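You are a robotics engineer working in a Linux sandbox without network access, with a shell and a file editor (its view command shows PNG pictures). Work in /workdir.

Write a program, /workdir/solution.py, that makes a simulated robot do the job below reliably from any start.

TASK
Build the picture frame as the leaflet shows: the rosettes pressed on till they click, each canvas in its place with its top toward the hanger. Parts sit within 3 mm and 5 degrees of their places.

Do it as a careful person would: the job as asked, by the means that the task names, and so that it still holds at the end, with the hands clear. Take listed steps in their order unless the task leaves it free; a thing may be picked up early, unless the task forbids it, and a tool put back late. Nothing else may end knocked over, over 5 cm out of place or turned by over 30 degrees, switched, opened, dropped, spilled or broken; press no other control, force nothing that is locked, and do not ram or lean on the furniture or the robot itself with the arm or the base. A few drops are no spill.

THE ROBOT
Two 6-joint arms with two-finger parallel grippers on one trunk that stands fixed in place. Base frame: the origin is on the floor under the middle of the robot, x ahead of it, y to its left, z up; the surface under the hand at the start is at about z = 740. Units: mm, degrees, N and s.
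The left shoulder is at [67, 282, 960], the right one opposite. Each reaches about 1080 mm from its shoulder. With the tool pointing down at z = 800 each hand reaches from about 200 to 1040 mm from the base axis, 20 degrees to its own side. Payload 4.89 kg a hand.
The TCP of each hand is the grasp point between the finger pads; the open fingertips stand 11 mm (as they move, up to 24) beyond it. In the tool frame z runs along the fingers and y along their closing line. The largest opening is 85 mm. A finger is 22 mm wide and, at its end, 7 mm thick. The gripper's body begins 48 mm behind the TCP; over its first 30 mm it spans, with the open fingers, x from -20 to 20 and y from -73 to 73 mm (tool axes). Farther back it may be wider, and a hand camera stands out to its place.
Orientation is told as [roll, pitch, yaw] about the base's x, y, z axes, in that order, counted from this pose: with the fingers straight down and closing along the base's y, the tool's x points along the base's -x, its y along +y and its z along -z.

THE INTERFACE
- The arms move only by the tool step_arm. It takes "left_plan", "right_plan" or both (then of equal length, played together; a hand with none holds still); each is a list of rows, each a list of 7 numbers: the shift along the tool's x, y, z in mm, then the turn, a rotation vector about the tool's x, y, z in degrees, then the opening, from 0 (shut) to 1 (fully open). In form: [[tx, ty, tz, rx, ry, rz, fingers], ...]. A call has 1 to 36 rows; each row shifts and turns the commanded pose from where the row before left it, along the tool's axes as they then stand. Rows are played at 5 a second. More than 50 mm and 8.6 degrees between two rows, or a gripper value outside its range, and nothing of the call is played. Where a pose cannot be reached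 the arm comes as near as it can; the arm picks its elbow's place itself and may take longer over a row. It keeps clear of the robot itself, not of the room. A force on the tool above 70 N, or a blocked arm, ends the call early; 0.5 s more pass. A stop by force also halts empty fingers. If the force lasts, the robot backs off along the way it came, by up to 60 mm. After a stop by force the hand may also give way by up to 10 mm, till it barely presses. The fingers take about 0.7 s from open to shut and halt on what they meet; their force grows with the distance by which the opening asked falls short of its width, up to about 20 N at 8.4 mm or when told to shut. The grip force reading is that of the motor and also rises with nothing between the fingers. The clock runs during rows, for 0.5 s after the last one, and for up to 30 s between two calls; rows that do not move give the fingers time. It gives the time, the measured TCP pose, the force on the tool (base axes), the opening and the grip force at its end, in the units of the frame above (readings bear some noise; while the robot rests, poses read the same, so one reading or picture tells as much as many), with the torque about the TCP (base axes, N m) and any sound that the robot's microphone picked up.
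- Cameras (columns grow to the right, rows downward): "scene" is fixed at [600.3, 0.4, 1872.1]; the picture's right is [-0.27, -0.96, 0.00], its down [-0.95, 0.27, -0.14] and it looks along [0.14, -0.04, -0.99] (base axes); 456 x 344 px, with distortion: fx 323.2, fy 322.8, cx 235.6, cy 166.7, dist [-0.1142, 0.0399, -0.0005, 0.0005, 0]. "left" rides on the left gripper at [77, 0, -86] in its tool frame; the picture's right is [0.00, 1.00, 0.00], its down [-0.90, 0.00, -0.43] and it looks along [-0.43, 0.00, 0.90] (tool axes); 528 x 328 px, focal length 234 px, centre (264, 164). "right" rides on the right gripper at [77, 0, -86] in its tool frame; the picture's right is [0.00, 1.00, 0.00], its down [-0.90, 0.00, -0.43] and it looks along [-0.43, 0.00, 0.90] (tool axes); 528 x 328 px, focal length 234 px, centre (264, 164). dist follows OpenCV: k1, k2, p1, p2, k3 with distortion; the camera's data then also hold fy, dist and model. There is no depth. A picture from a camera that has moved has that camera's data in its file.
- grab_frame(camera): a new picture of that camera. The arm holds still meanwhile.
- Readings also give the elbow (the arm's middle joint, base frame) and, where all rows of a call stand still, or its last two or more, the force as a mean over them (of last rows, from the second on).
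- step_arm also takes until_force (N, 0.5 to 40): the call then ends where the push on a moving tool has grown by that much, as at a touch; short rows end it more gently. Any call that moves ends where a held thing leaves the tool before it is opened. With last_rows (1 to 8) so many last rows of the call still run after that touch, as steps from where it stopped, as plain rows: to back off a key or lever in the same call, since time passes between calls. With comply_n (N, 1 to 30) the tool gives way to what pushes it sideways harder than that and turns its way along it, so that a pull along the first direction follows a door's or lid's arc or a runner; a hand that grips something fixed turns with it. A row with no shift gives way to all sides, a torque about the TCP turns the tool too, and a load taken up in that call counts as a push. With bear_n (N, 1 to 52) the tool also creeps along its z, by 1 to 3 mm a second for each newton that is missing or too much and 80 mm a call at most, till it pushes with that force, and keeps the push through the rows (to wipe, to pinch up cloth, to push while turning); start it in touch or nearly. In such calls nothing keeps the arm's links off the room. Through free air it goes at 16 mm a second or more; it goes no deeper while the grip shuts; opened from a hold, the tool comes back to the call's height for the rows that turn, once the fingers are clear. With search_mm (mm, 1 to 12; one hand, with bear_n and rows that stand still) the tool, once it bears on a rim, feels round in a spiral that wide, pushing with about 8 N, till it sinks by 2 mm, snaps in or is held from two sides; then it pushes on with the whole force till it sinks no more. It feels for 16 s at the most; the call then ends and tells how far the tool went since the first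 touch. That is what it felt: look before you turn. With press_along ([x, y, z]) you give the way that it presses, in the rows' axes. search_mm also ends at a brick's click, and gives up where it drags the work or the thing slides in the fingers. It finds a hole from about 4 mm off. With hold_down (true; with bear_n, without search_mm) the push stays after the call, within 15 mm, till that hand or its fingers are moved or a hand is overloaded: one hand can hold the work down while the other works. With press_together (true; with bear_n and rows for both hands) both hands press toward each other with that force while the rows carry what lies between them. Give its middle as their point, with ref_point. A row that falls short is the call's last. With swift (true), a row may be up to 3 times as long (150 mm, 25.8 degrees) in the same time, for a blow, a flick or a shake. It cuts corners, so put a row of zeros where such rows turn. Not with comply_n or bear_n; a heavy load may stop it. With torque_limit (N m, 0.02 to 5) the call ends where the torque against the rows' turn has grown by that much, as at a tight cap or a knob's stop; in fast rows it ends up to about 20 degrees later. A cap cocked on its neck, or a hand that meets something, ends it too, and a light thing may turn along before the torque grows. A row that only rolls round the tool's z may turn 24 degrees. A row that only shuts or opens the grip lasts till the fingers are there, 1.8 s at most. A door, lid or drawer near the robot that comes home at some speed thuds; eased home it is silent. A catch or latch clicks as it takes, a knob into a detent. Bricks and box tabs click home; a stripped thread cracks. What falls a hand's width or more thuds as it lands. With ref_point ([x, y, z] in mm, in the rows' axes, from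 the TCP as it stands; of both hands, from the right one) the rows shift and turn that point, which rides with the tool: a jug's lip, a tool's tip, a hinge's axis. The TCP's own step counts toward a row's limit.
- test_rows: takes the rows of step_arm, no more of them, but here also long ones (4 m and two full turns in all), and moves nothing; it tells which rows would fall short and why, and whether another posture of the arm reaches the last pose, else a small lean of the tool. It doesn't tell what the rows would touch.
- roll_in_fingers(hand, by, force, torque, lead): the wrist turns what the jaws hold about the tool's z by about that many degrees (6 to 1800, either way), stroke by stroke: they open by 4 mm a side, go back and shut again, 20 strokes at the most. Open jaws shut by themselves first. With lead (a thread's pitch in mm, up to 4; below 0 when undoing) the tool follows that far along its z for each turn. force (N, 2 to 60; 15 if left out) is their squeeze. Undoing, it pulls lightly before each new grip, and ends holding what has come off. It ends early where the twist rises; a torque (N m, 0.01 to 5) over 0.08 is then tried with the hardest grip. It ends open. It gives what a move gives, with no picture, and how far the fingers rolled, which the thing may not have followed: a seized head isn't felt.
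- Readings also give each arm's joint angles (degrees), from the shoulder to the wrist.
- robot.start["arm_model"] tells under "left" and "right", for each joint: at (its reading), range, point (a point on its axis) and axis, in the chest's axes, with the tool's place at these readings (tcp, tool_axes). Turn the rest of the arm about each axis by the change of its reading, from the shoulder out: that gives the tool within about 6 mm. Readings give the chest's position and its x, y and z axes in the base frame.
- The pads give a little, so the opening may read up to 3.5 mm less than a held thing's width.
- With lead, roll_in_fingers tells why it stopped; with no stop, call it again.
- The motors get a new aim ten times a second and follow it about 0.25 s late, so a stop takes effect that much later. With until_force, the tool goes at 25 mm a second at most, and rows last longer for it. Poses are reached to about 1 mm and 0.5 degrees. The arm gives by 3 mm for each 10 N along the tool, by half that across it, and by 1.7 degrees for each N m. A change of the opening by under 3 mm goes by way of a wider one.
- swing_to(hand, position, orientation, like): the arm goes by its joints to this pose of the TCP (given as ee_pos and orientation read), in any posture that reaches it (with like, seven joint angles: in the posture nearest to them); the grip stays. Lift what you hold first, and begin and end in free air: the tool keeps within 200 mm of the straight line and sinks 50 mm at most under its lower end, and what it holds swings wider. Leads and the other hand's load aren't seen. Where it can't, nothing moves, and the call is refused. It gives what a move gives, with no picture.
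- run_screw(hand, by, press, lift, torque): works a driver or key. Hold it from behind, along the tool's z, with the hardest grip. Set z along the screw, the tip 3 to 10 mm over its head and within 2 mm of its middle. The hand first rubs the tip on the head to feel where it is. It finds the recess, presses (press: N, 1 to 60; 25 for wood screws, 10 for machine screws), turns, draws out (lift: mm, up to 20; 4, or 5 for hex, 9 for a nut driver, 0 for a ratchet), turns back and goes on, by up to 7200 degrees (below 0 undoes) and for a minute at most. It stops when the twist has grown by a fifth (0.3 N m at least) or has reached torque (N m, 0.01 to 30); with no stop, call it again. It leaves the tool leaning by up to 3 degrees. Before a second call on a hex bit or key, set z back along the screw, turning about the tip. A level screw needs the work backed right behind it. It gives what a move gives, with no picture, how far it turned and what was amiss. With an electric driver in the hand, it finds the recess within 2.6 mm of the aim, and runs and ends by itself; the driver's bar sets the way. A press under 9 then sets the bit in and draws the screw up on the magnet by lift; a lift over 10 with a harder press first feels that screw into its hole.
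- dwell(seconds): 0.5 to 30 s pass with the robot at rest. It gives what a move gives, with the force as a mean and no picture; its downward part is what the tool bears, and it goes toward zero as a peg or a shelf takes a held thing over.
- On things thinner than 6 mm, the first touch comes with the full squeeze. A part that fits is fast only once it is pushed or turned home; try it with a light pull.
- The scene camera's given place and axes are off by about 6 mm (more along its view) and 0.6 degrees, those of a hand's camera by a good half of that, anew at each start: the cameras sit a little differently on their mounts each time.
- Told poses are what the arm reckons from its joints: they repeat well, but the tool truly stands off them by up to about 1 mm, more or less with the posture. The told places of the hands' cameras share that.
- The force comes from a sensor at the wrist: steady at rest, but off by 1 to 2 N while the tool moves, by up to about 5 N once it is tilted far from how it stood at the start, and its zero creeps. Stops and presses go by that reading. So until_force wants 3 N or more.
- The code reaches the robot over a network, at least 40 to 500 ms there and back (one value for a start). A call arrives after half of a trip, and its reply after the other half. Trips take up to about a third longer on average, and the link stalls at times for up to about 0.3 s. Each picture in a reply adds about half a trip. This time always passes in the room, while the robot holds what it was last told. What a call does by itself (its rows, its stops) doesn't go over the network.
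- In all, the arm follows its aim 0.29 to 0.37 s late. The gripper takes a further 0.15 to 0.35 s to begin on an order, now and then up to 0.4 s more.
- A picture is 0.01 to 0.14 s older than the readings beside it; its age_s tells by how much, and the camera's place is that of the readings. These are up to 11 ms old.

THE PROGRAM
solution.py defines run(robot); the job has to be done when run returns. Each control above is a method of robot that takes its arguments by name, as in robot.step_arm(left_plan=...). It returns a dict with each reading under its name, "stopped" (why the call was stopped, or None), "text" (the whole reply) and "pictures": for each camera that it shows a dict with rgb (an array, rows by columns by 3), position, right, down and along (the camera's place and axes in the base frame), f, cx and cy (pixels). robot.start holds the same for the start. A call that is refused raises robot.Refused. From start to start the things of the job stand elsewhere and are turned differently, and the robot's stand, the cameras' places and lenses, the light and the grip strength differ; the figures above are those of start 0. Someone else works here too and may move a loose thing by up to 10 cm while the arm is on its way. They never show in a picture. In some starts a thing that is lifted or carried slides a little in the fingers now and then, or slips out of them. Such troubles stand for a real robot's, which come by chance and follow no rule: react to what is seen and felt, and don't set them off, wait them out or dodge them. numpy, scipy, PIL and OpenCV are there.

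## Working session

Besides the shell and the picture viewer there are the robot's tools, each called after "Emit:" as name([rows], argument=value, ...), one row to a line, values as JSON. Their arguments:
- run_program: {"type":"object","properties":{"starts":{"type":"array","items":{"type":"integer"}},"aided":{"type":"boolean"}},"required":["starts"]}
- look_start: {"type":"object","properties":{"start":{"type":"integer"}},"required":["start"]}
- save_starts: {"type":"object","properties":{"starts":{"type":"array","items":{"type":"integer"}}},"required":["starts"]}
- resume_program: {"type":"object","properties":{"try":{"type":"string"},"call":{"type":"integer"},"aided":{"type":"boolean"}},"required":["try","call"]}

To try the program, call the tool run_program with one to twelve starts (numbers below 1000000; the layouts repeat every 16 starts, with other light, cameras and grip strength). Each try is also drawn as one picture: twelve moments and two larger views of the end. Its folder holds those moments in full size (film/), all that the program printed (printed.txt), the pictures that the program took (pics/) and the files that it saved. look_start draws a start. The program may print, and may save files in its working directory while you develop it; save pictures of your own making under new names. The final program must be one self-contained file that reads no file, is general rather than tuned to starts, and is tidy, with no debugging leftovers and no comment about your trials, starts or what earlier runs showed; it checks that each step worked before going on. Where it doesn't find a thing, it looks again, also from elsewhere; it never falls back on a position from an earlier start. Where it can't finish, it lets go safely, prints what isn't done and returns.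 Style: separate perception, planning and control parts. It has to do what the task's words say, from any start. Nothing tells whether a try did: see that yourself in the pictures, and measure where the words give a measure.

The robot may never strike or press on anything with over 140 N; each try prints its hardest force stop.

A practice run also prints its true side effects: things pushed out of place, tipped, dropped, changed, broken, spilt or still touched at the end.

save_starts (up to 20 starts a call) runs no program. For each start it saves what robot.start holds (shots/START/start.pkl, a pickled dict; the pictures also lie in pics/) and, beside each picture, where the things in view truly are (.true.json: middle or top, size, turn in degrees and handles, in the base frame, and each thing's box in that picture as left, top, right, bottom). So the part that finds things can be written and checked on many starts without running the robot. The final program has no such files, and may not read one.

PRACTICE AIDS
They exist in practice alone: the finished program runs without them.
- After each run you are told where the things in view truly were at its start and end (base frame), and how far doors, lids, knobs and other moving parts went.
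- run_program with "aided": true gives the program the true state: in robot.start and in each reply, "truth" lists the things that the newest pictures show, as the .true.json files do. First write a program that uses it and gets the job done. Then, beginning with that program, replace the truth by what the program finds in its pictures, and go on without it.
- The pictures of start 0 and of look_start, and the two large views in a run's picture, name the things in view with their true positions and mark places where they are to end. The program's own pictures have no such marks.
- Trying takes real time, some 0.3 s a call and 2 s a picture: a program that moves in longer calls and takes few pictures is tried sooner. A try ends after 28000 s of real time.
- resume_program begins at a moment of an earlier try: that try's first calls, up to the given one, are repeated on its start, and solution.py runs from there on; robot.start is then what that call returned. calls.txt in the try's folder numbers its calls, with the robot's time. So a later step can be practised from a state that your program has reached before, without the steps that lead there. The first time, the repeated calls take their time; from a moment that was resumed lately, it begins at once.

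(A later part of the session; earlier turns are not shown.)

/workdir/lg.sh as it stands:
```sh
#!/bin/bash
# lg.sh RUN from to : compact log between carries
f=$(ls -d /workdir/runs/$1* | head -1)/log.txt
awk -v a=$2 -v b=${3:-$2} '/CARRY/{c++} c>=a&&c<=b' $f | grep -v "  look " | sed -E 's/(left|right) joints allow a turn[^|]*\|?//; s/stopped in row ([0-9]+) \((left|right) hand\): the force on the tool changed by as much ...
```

View /workdir/tmp/a.png

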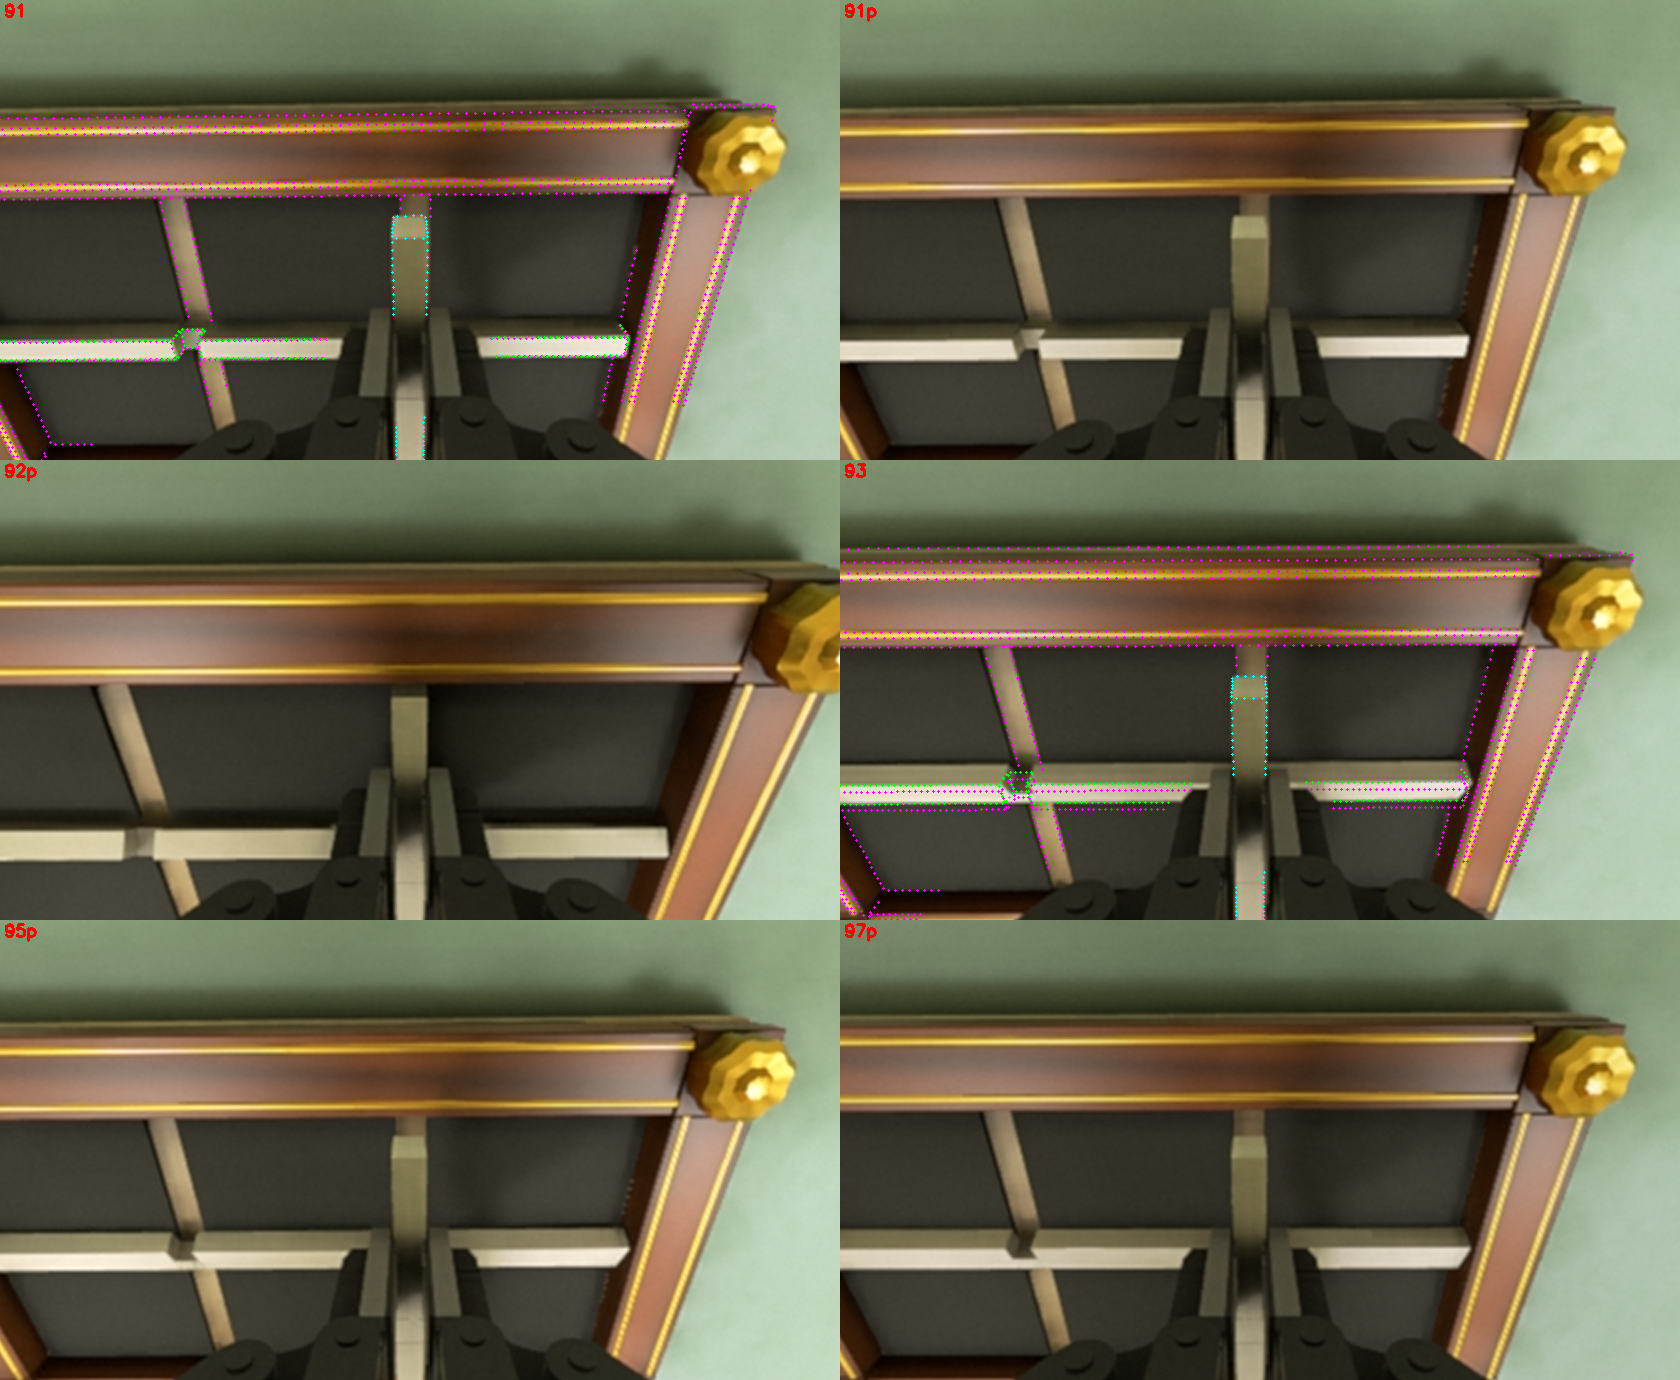

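```bash
cd /workdir && cat > tmp/drift.py <<'E'
import re,glob,numpy as np
np.set_printoptions(precision=2,suppress=True,linewidth=200)
R=[]
for f in sorted(glob.glob('runs/01[1-3]_*/log.txt')):
    kind=None; last=None; miss=None
    for l in open(f):
        if 'CARRY' in l: kind=re.search(r'CARRY (.*?) \[',l).group(1); kind='canvas' if 'canvas' in kind else kind; miss=None
        m=re.search(r' miss \[(.*?)\]',l)
        if m: miss=np.array(m.group(1).split(),float)
        m=re.search(r'step (left|right) (\d+) (\{.*?\})? ?t \S+ \[(.*?)\] \[(.*?)\]',l)
        if m:
            p=np.array(eval('['+m.group(4)+']')); o=np.array(eval('['+m.group(5)+']'))
            if m.group(3) and '4.0' in m.group(3) and miss is not None:
                R.append((kind,f[5:16],p-last[0],o-last[1],miss,'changed by as much' in l,p))
            miss=None; last=(p,o)
for k in ['long rail','short rail','rosette','long divider','short divider','canvas']:
    d=np.array([r[2] for r in R if r[0]==k]); e=np.array([r[2][:2]+r[4][:2] for r in R if r[0]==k]); m=np.array([r[4][:2] for r in R if r[0]==k])
    print(k,len(d),'drift mean',d.mean(0),'sd',d.std(0),'miss sd',m.std(0),'total mean',e.mean(0),'sd',e.std(0))
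for r in R:
    if r[0]=='short divider' and not(r[1] in('013_start18','013_start31')): print(r[1],r[2],'miss',r[4],'tot',r[2][:2]+r[4][:2])
E
python3 tmp/drift.py; for r in 011 012; do python3 sm.py $r | grep "==\|divider" | cut -c1-170; done
```

```text
long rail 27 drift mean [  0.01  -0.2  -23.83] sd [0.3  0.55 3.95] miss sd [0.21 0.19] total mean [-0.05 -0.29] sd [0.29 0.58]
short rail 25 drift mean [  0.06   0.06 -14.64] sd [0.25 0.24 4.44] miss sd [0.29 0.18] total mean [0.09 0.01] sd [0.32 0.25]
rosette 58 drift mean [ 0.03 -0.   -9.72] sd [0.32 0.33 1.78] miss sd [0.21 0.23] total mean [ 0.01 -0.05] sd [0.27 0.31]
long divider 13 drift mean [  0.13  -0.15 -16.12] sd [0.38 0.26 1.36] miss sd [0.15 0.24] total mean [ 0.12 -0.15] sd [0.39 0.4 ]
short divider 54 drift mean [  0.22   0.1  -11.12] sd [0.46 0.23 5.61] miss sd [0.23 0.21] total mean [0.25 0.08] sd [0.41 0.28]
canvas 199 drift mean [ 0.16 -0.01 -7.06] sd [0.31 0.21 3.49] miss sd [0.23 0.23] total mean [ 0.15 -0.02] sd [0.34 0.27]
012_start17 [  1.1  -0.1 -11.9] miss [-0.36  0.16  0.2 ] tot [0.74 0.06]
012_start17 [  0.6   0.  -11.6] miss [-0.36 -0.18 -0.18] tot [ 0.24 -0.18]
012_start17 [  0.   -0.1 -10.9] miss [0.24 0.19 0.33] tot [0.24 0.09]
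012_start17 [  0.6   0.3 -14.7] miss [-0.28  0.41  0.08] tot [0.32 0.71]
012_start17 [ -0.1   0.3 -12.9] miss [0.01 0.21 0.25] tot [-0.09  0.51]
012_start19 [  0.3   0.1 -17.5] miss [ 0.13 -0.14 -0.24] tot [ 0.43 -0.04]
012_start19 [ 0.   0.2 -4.4] miss [-0.31  0.17  0.09] tot [-0.31  0.37]
012_start19 [ 0.2  0.  -4.1] miss [-0.25  0.07 -0.24] tot [-0.05  0.07]
012_start19 [  0.7   0.7 -18.2] miss [ 0.31 -0.31  0.12] tot [1.01 0.39]
012_start20 [  0.2   0.2 -18.2] miss [-0.12 -0.09  0.77] tot [0.08 0.11]
012_start20 [ -0.1   0.  -17.7] miss [ 0.19 -0.01  0.31] tot [ 0.09 -0.01]
012_start21 [  0.6   0.3 -10.3] miss [-0.08 -0.26 -0.06] tot [0.52 0.04]
012_start21 [  0.2   0.1 -10. ] miss [ 0.24  0.04 -0.64] tot [0.44 0.14]
012_start21 [  0.    0.3 -10.4] miss [ 0.06  0.05 -0.02] tot [0.06 0.35]
012_start21 [  0.   -0.1 -10.3] miss [ 0.13  0.46 -0.01] tot [0.13 0.36]
012_start21 [  0.    0.  -10.6] miss [0.11 0.02 0.04] tot [0.11 0.02]
012_start21 [  0.2  -0.1 -16.2] miss [ 0.14  0.09 -0.52] tot [ 0.34 -0.01]
012_start21 [  0.1   0.3 -16.2] miss [-0.1  -0.22  0.44] tot [0.   0.08]
012_start22 [  0.1  -0.1 -17.2] miss [ 0.27  0.07 -0.1 ] tot [ 0.37 -0.03]
012_start22 [ -0.2  -0.1 -10.8] miss [-0.34 -0.21 -0.24] tot [-0.54 -0.31]
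012_start22 [ -1.2   0.2 -17.4] miss [0.28 0.28 0.44] tot [-0.92  0.48]
012_start24 [  0.2   0.5 -17.1] miss [0.06 0.02 0.33] tot [0.26 0.52]
012_start24 [ -0.1   0.2 -17. ] miss [ 0.23 -0.35  0.11] tot [ 0.13 -0.15]
012_start31 [ -0.3   0.1 -16.2] miss [ 0.17 -0.27 -0.65] tot [-0.13 -0.17]
012_start31 [  0.8  -0.1 -13.5] miss [-0.21 -0.2  -0.28] tot [ 0.59 -0.3 ]
013_start16 [  0.3  -0.1 -14.8] miss [-0.33 -0.14  0.22] tot [-0.03 -0.24]
013_start16 [  0.1   0.4 -17.4] miss [ 0.17 -0.36  0.32] tot [0.27 0.04]
013_start19 [  0.4   0.1 -17.4] miss [ 0.26 -0.25 -0.68] tot [ 0.66 -0.15]
013_start19 [-0.1  0.2 -4.8] miss [ 0.44  0.06 -0.3 ] tot [0.34 0.26]
013_start23 [ -0.1   0.  -17.9] miss [0.41 0.04 0.45] tot [0.31 0.04]
013_start23 [ -0.8   0.3 -17.9] miss [ 0.18 -0.03  0.13] tot [-0.62  0.27]
013_start24 [ -0.1   0.3 -14.3] miss [-0.03 -0.01  0.54] tot [-0.13  0.29]
013_start24 [  0.    0.  -14.1] miss [ 0.3  -0.17 -0.04] tot [ 0.3  -0.17]
== 011_start0
 9 long divider  l x-59 y-5 l-29 side21 w8 * m0 sup 0.72/0.97/0.00 
10 long divider  r x-1 y0 l7 w8 m8 sup 0.80/0.75/0.64 h2.7 S0.1,-0.5,-0.9 h3.1 h2.9 S-0.1,-0.5,-0.1 h3.2 h3.0 S-2.9,1.9,-0.1 h2.8 h2.3 h3.1 !long divider does not go in!
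== 011_start15
 9 long divider  r x-59 y0 l-30 w8 m4 sup 0.81/0.52/0.60 h1.0 h1.1 V1.00(0.0,-0.2,0.5,-0.0)
10 short divider r x-21 y0 l0 w8 m15 sup 1.00/0.16/0.60 h15.5 S0.6,0.7,-7.4 h8.6 h5.3 S-1.5,0.4,-1.6 h4.2 FORCE h26.7 S-4.1,0.9,-1.3 h16.6 h12.4 S-3.1,8.0,-0.6 h10.5 !lef
== 011_start7
11 long divider  r x-60 y3 l-22 side-16 w8 * m0 sup 0.85/0.93/0.00 
12 long divider  r x0 y0 l0 w8 m8 sup 0.84/0.70/0.71 h2.1 h3.1 h2.3 h3.2 h2.7 S-3.6,1.1,-0.5 h3.4 h5.3 S-3.1,2.6,-2.7 h3.0 !long divider does not go in!
== 011_start9
 9 long divider  r x-1 y180 l-7 w8 m1 sup 0.99/0.75/0.80 h3.9 S-5.3,-4.2,-3.8 h1.7 V0.91(-0.6,-1.0,0.3,-0.1)
10 short divider r x-21 y0 l0 w8 m2 sup 1.00/0.80/0.70 h7.0 S-2.0,-0.7,-6.5 h1.0 V1.00(-1.4,-0.6,0.1,0.0)
11 short divider r x-28 y0 l0 w8 m11 sup 1.00/0.80/0.63 h6.5 S-3.1,0.6,-5.8 h3.8 h7.9 S-3.4,0.0,-6.2 h1.4 V1.00(-0.5,0.5,0.1,-0.2)
== /workdir/runs/012_start16 NO LOG
== 012_start17
11 long divider  r x-88 y180 l37 w8 * m0 sup 0.51/1.00/0.00 
12 long divider  r x0 y0 l0 w8 m0 sup 0.15/0.00/0.00 !long divider is not where it was!
13 long divider  r x0 y0 l0 w8 m0 sup 0.11/0.00/0.00 !long divider is not where it was!
14 long divider  r x0 y0 l0 w8 m0 sup 0.14/0.00/0.00 !long divider is not where it was!
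15 long divider  r x0 y0 l0 w8 m1 sup 0.83/0.83/0.81 V1.00(-0.8,0.1,0.0,-0.1)
16 short divider r x-21 y0 l0 w8 m13 sup 0.89/0.81/0.83 c5.5 c5.6 c5.3 c5.4 c6.5 c6.6 c2.6 V1.00(0.4,-0.2,0.0,-0.1)
17 short divider r x-21 y0 l0 w8 m1 sup 0.79/1.00/0.72 c4.5 V1.00(0.6,0.7,0.0,-0.0)
== /workdir/runs/012_start18 NO LOG
== 012_start19
10 long divider  l x-62 y-2 l-15 side16 w8 * m0 sup 0.77/0.80/0.00 
11 long divider  l x0 y0 l0 w8 m3 sup 0.92/0.76/0.89 V1.00(0.4,-0.3,0.0,-0.2)
12 short divider r x-21 y0 l0 w8 m3 sup 0.80/1.00/0.89 V1.00(0.5,0.1,0.0,0.0)
13 short divider r x-27 y0 l-7 w8 m11 sup 0.81/0.91/0.79 c12.9 c13.0 c12.9 c12.9 V1.00(0.7,0.1,0.0,0.1)
== 012_start20
10 long divider  l x-87 y180 l45 w8 * m0 sup 0.92/0.89/0.00 
11 long divider  r x0 y0 l0 w8 m2 sup 0.81/0.76/0.90 V0.98(0.0,0.4,0.0,0.1)
12 short divider r x-21 y0 l0 w8 m1 sup 0.71/1.00/0.82 V1.00(0.2,-0.1,0.0,0.1)
13 short divider r x-21 y0 l0 w8 m2 sup 0.96/1.00/0.90 V1.00(0.1,0.2,0.0,-0.1)
== 012_start21
10 long divider  r x13 y0 l37 w8 m1 sup 0.81/0.80/0.86 V0.83(-0.1,0.1,0.0,-0.1)
11 short divider r x0 y0 l0 side-10 w8 * m0 sup 0.74/0.90/0.00 
12 short divider r x-21 y0 l0 w8 m13 sup 1.00/1.00/0.86 c6.8 c6.9 c6.6 c6.6 c6.8 c6.8 c6.9 c6.9 c6.6 c6.6 V1.00(-0.2,0.2,0.0,0.1)
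13 short divider r x-20 y-1 l-7 side10 w8 * m0 sup 0.73/0.88/0.00 
14 short divider r x-21 y0 l0 w8 m1 sup 0.89/0.98/0.89 V1.00(0.5,0.1,0.0,0.1)
== 012_start22
11 long divider  l x-57 y180 l45 w8 m3 sup 0.93/0.93/0.83 V1.00(0.6,0.4,0.0,-0.1)
12 short divider r x-21 y0 l0 w8 m3 sup 1.00/1.00/0.87 V1.00(0.5,0.1,0.0,-0.1)
13 short divider r x-20 y0 l-7 w8 m2 sup 1.00/1.00/0.89 c6.1 c6.1 V1.00(-0.9,0.3,0.0,-0.1)
== /workdir/runs/012_start23 NO LOG
== 012_start24
 9 long divider  r x-60 y4 l-22 side-21 w8 * m0 sup 0.59/0.78/0.00 
10 long divider  r x0 y0 l0 w8 m2 sup 0.91/0.91/0.86 V0.98(-0.5,-0.1,0.0,-0.0)
11 short divider r x-21 y0 l0 w8 m4 sup 1.00/0.99/0.84 V1.00(0.5,0.1,0.0,0.1)
12 short divider r x-21 y0 l0 w8 m2 sup 0.80/0.99/0.82 V1.00(-0.0,0.1,0.0,-0.1)
== /workdir/runs/012_start25 NO LOG
== /workdir/runs/012_start26 NO LOG
== 012_start31
14 long divider  r x-59 y0 l-30 w8 m0 sup 0.35/0.00/0.00 !right arm was stopped: stopped in ro!
15 long divider  r x-59 y0 l-30 w8 m4 sup 0.81/0.79/0.63 c2.4 V1.00(-0.1,0.1,0.0,0.1)
16 short divider r x-21 y0 l0 w8 m4 sup 1.00/1.00/0.80 V1.00(0.0,0.2,0.0,0.2)
17 short divider r x20 y0 l7 w8 m1 sup 1.00/0.95/0.81 c3.4 V0.98(-0.5,-0.5,0.0,0.0)
```

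```bash
cd /workdir && grep -n -A26 "^\[1970\].*step" runs/013_start18/log.txt | grep -v "  look\|presence" | sed -E 's/F \[.*gap/gap/; s/ +/ /g; s/(left|right) joints.*//' | cut -c1-200; grep -A12 "^\[1135\].*step\|^\[2261\].*step" runs/013_start18/log.txt | grep -v "presence" | sed -E 's/F \[.*gap/gap/; s/ +/ /g; s/(left|right) joints.*//' | cut -c1-160;  W=170 ./lg.sh 013_start23 11 | tail -22 | head -12
```

```text
3829:[1970] step left 7 t 4028.3 [875.3, 104.9, 812.9] [-0.7, -7.4, -90.7] gap 0.0 
3830-[1970] SETBACK the left arm was stopped: stopped in row 7 (left hand): the held thing left the tool; the commanded pose is now the measured one
3831-[1971] step left 13 t 4031.8 [814.7, 105.2, 943.6] [-0.2, -0.1, -0.1] gap 85.1 
3833-[1972] detect []
3834-[1973] step left 15 t 4036.4 [879.1, 79.5, 870.3] [0.3, -0.1, 100.2] gap 85.1 
3836-[1974] detect []
3837-[1975] step left 29 t 4044.1 [880.0, 130.4, 870.6] [0.2, 0.2, -99.9] gap 85.1 
3839-[1976] detect []
3840-[1976] fitted palm canvas [324, 325, 326] sup 0.72 moved [-2.16 2.63 -0.02 0. 0. 0.61] at [879.38 104.36 749.84] -90.3
3841-[1976] climb [ 800.3 134.9 762.3 -0. -0. -108. ] -> [800.89 133.42 769.63 -0.25 1.02 -94.59] [0.41]
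3842-[1976] climb [1045.3 -35.1 762.3 -0. -0. -126. ] -> [1023.56 -42.74 763.01 19.01 51.67 -114.37] [0.02]
3843-[1976] climb [ 935.3 259.9 738.3 -0. -0. -126. ] -> [ 920.63 243.23 731.87 13.74 7.89 -128.23] [0.]
3844-[1976] stray fit [800.97 133.44 769.03 0.58 -0.55 -94.55] 0.87
3845-[1976] STRAY palm canvas [324, 325, 326] (array([800.97, 133.44, 769.03]), -95, 'tilt', 1, 0.97)
3846-[1976] stray palm canvas [324, 325, 326] sup 0.97 moved [0. 0. 0. 0. 0. 0.] at [800.97 133.44 769.03] -94.6
3847-[1976] CARRY palm canvas [800.97 133.44] left x-2 yaw0 lean7 side0 w50 slack 14.0 -> palm canvas cost 0.11 real 8149s
3848-[1977] step left 3 t 4050.2 [799.8, 132.9, 845.3] [0.9, 7.4, -94.8] gap 64.5 
3850-[1978] lying palm canvas [327] sup 0.94 moved [ 0.59 -0.43 0. -0. -0. -0.08] at [800.5 132.88 769.03] -94.6
3851-[1978] motif palm canvas [0.99 0.81]
3852-[1979] step left 2 t 4052.2 [800.2, 130.9, 828.2] [0.8, 7.4, -94.3] gap 64.5 
3853-[1980] step left 6 {'until_force': 8} t 4054.3 [800.0, 131.7, 800.7] [0.3, 7.6, -94.4] gap 64.5 
3855-[1981] lying palm canvas [328] sup 0.99 moved [-0.26 0.3 -0. 0. 0. 0.01] at [800.81 133.12 769.03] -94.6
[1135] step left 11 t 2345.6 [869.6, 246.1, 810.9] [-0.1, 0.0, -100.9] gap 0.0 
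[1135] SETBACK the left arm was stopped: stopped in row 8 (left hand): the held thing left the tool; the commanded pose is now the measured one
[1136] step left 15 t 2349.6 [808.7, 247.3, 945.7] [-0.2, -0.6, -0.1] gap 84.7 
[1137] look 198
[1137] lying cat canvas [198] sup 0.46 moved [-1.22 -1.66 0. 0. 0. 2.05] at [897.55 288.32 740. ] -57.9
[1137] motif cat canvas [0.87 0.94]
[1137] lying cat canvas [198] sup 0.14 moved [ 0.47 -9.76 0. 0. 0. 4.83] at [874.91 339.08 740. ] 109.8
[1137] motif cat canvas [ 0.29 -0.2 ]
[1137] lying cat canvas [198] sup 0.09 moved [4.17 7.52 0. 0. 0. 4.55] at [836.79 288.98 740. ] 179.5
[1137] motif cat canvas [0.61 0.83]
[1137] detect []
[1138] step left 15 t 2354.6 [873.6, 220.2, 870.9] [0.4, -0.3, 100.0] gap 84.7 
[1139] look 199
--
[2261] step left 23 t 4622.5 [861.6, 236.7, 807.0] [0.0, 0.1, -51.6] gap 25.3 
[2261] SETBACK the left arm was stopped: stopped in row 17 (left hand): the held thing left the tool; the commanded pose is now the measured one
[2262] step left 8 t 4625.1 [800.5, 236.0, 943.3] [0.2, 0.0, -0.1] gap 85.1 
[2263] look 377
[2263] lying harbour canvas [377] sup 0.48 moved [7.86 1.32 0. 0. 0. 5.56] at [862.98 270.21 740. ] -129.4
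[2263] motif harbour canvas [0.81 0.8 ]
[2263] lying harbour canvas [377] sup 0.16 moved [ 0.24 -4.99 0. 0. 0. 1.69] at [843.58 297.68 740. ] 51.7
[2263] motif harbour canvas [0.22 0.42]
[2263] lying harbour canvas [377] sup 0.36 moved [ -6.79 12.07 0. 0. 0. -12.96] at [1070.38 263.99 740. ] 177.0
[2263] motif harbour canvas [0.3 0.24]
[2263] detect []
[2264] step left 15 t 4630.0 [866.9, 210.9, 871.3] [0.2, 0.2, 99.9] gap 85.1 
[2265] look 378
[223] 1 t 461.9 [719.5,-39.7,768.3] [-0.1,-0.1,90.3] F [-0.6,0.7,-0.2] M [-0.12,-0.09,0.03] gap 8.0 
[224] 4 t 463.6 [719.4,-40.0,810.3] [-0.1,-0.1,90.3] F [-1.0,0.5,-0.9] M [-0.09,-0.15,0.01] gap 8.0 
[225] 28 t 470.0 [862.6,-46.4,810.5] [0.0,-0.2,-88.5] F [-1.2,0.6,-0.5] M [-0.11,-0.17,0.02] gap 8.0 
[226] try 0 0.81 [ 0.24 -0.13 0.12 0.03 0.1 -0.07]
[226] try 1 0.84 [-1.28 -0.16 2.25 0.02 1.6 -0.06]
[226] held long divider [68] sup 0.84 moved [-1.28 -0.16 2.25 0.02 1.6 -0.06] at [862.43 -44.28 784.45] -88.6
[226] board board [68] sup 0.95 moved [ 0.58 0.43 -0.24 0.02 0.06 -0.03] at [861.99 -45.81 740.44] -88.6
[226] SETBACK the long divider sits badly in the fingers
[227] 1 t 471.6 [862.7,-46.6,811.7] [0.0,-0.2,-88.5] F [-1.1,1.0,-0.2] M [-0.16,-0.16,0.02] gap 8.0 
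[228] 5 t 473.8 [719.9,-40.8,808.2] [0.0,-1.5,-90.0] F [-1.0,1.4,0.3] M [-0.2,-0.12,0.02] gap 8.0 
[229] try 0 0.83 [ 0.05 -0.07 -0.03 -0.06 -0.02 -0.04]
[229] try 1 0.80 [ 0.37 -0.06 -0.43 -0.07 -0.28 -0.04]
```

```bash
cd /workdir && cat > tmp/zb.py <<'E'
import re,glob,numpy as np
for f in sorted(glob.glob('runs/01[23]_*/log.txt')):
    Z={}; H={}
    for l in open(f):
        if 'CARRY' in l: m=re.search(r'CARRY (.*?) \[.*?\] (left|right)',l); kind=m.group(1); kind='canvas' if 'canvas' in kind else kind.split()[-1]; arm=m.group(2)[0]
        m=re.search(r'board board .* at \[(.*?)\]',l)
        if m: Z.setdefault((kind,arm),[]).append(float(m.group(1).split()[2])-740)
        m=re.search(r'calibrate \d+ \(array\(\[(.*?)\]',l)
        if m: Z.setdefault(('cal',''),[]).append(float(m.group(1).split(',')[2])-740)
    print(f[5:16],' '.join(f'{k[0][:4]}{k[1]}:{np.mean(v):.2f}' for k,v in Z.items()))
E
python3 tmp/zb.py
```

```text
012_start17 cal:0.77 raill:0.17 railr:1.25 roser:1.44 rosel:0.27 divir:1.55 canvl:0.46
012_start19 cal:0.91 raill:0.34 railr:1.20 roser:1.45 rosel:0.54 divil:0.38 divir:1.55 canvl:0.49 canvr:1.37
012_start20 cal:0.21 raill:0.08 railr:0.24 roser:0.21 divir:0.28 canvl:0.58 canvr:0.68
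012_start21 cal:0.03 raill:0.45 railr:-0.22 roser:-0.68 divir:-0.17 canvl:0.69 canvr:-0.06
012_start22 cal:0.15 raill:0.20 railr:0.22 roser:0.11 divil:-0.05 divir:0.30 canvl:0.40
012_start24 cal:0.14 raill:0.74 railr:-0.46 roser:-0.31 divir:-0.20 canvr:0.07 canvl:1.51
012_start31 cal:0.33 raill:0.61 railr:0.32 roser:0.18 rosel:0.32 divir:0.31 canvl:0.65 canvr:0.07
013_start16 cal:0.20 raill:0.40 railr:0.54 roser:0.12 rosel:0.53 divir:0.56 canvl:0.59 canvr:1.09
013_start18 cal:0.19 raill:0.18 railr:0.43 roser:0.15 rosel:0.09 divil:0.66 divir:1.13 canvl:0.08
013_start19 cal:0.69 raill:0.35 railr:1.12 roser:1.07 rosel:0.27 divil:0.42 divir:1.45 canvl:0.84
013_start23 cal:0.57 raill:0.72 railr:0.25 roser:0.46 rosel:0.69 divir:0.60 canvl:0.99 canvr:0.76
013_start24 cal:-0.03 raill:0.19 railr:0.10 roser:-0.28 divir:0.15 canvr:0.49 canvl:0.80
013_start31 cal:0.32 raill:0.28 railr:0.45 roser:0.20 rosel:0.29 divir:0.84 divil:0.81 canvl:1.00 canvr:1.02
```

```bash
cd /workdir; ls; wc -l src/*; cat build.sh
```

```text
bak
build.sh
dv.py
ex1.py
lg.sh
pics
runs
shots
show.py
sm.py
sol.py
solution.py
src
start0
tmp
xlib.py
   183 src/a_geometry.py
   196 src/b_kit.py
   719 src/c_perception.py
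   392 src/d_planning.py
    83 src/dev.py
   190 src/e_control.py
    23 src/exp.py
   399 src/f_job.py
    56 src/motifs.txt
  2241 total
#!/bin/bash
# build.sh [dev tail ...]
cd /workdir
python3 - "$@" <<'P'
import sys,glob
s=''.join(open(f).read() for f in sorted(glob.glob('src/[a-g]_*.py'))).replace('#MOTIFS#',open('src/motifs.txt').read())
open('sol.py','w').write(s.rstrip()+'\n')
open('solution.py','w').write(s.rstrip()+'\n'+''.join('\n\n'+open(f).read() for f in sys.argv[1:]))
P
```

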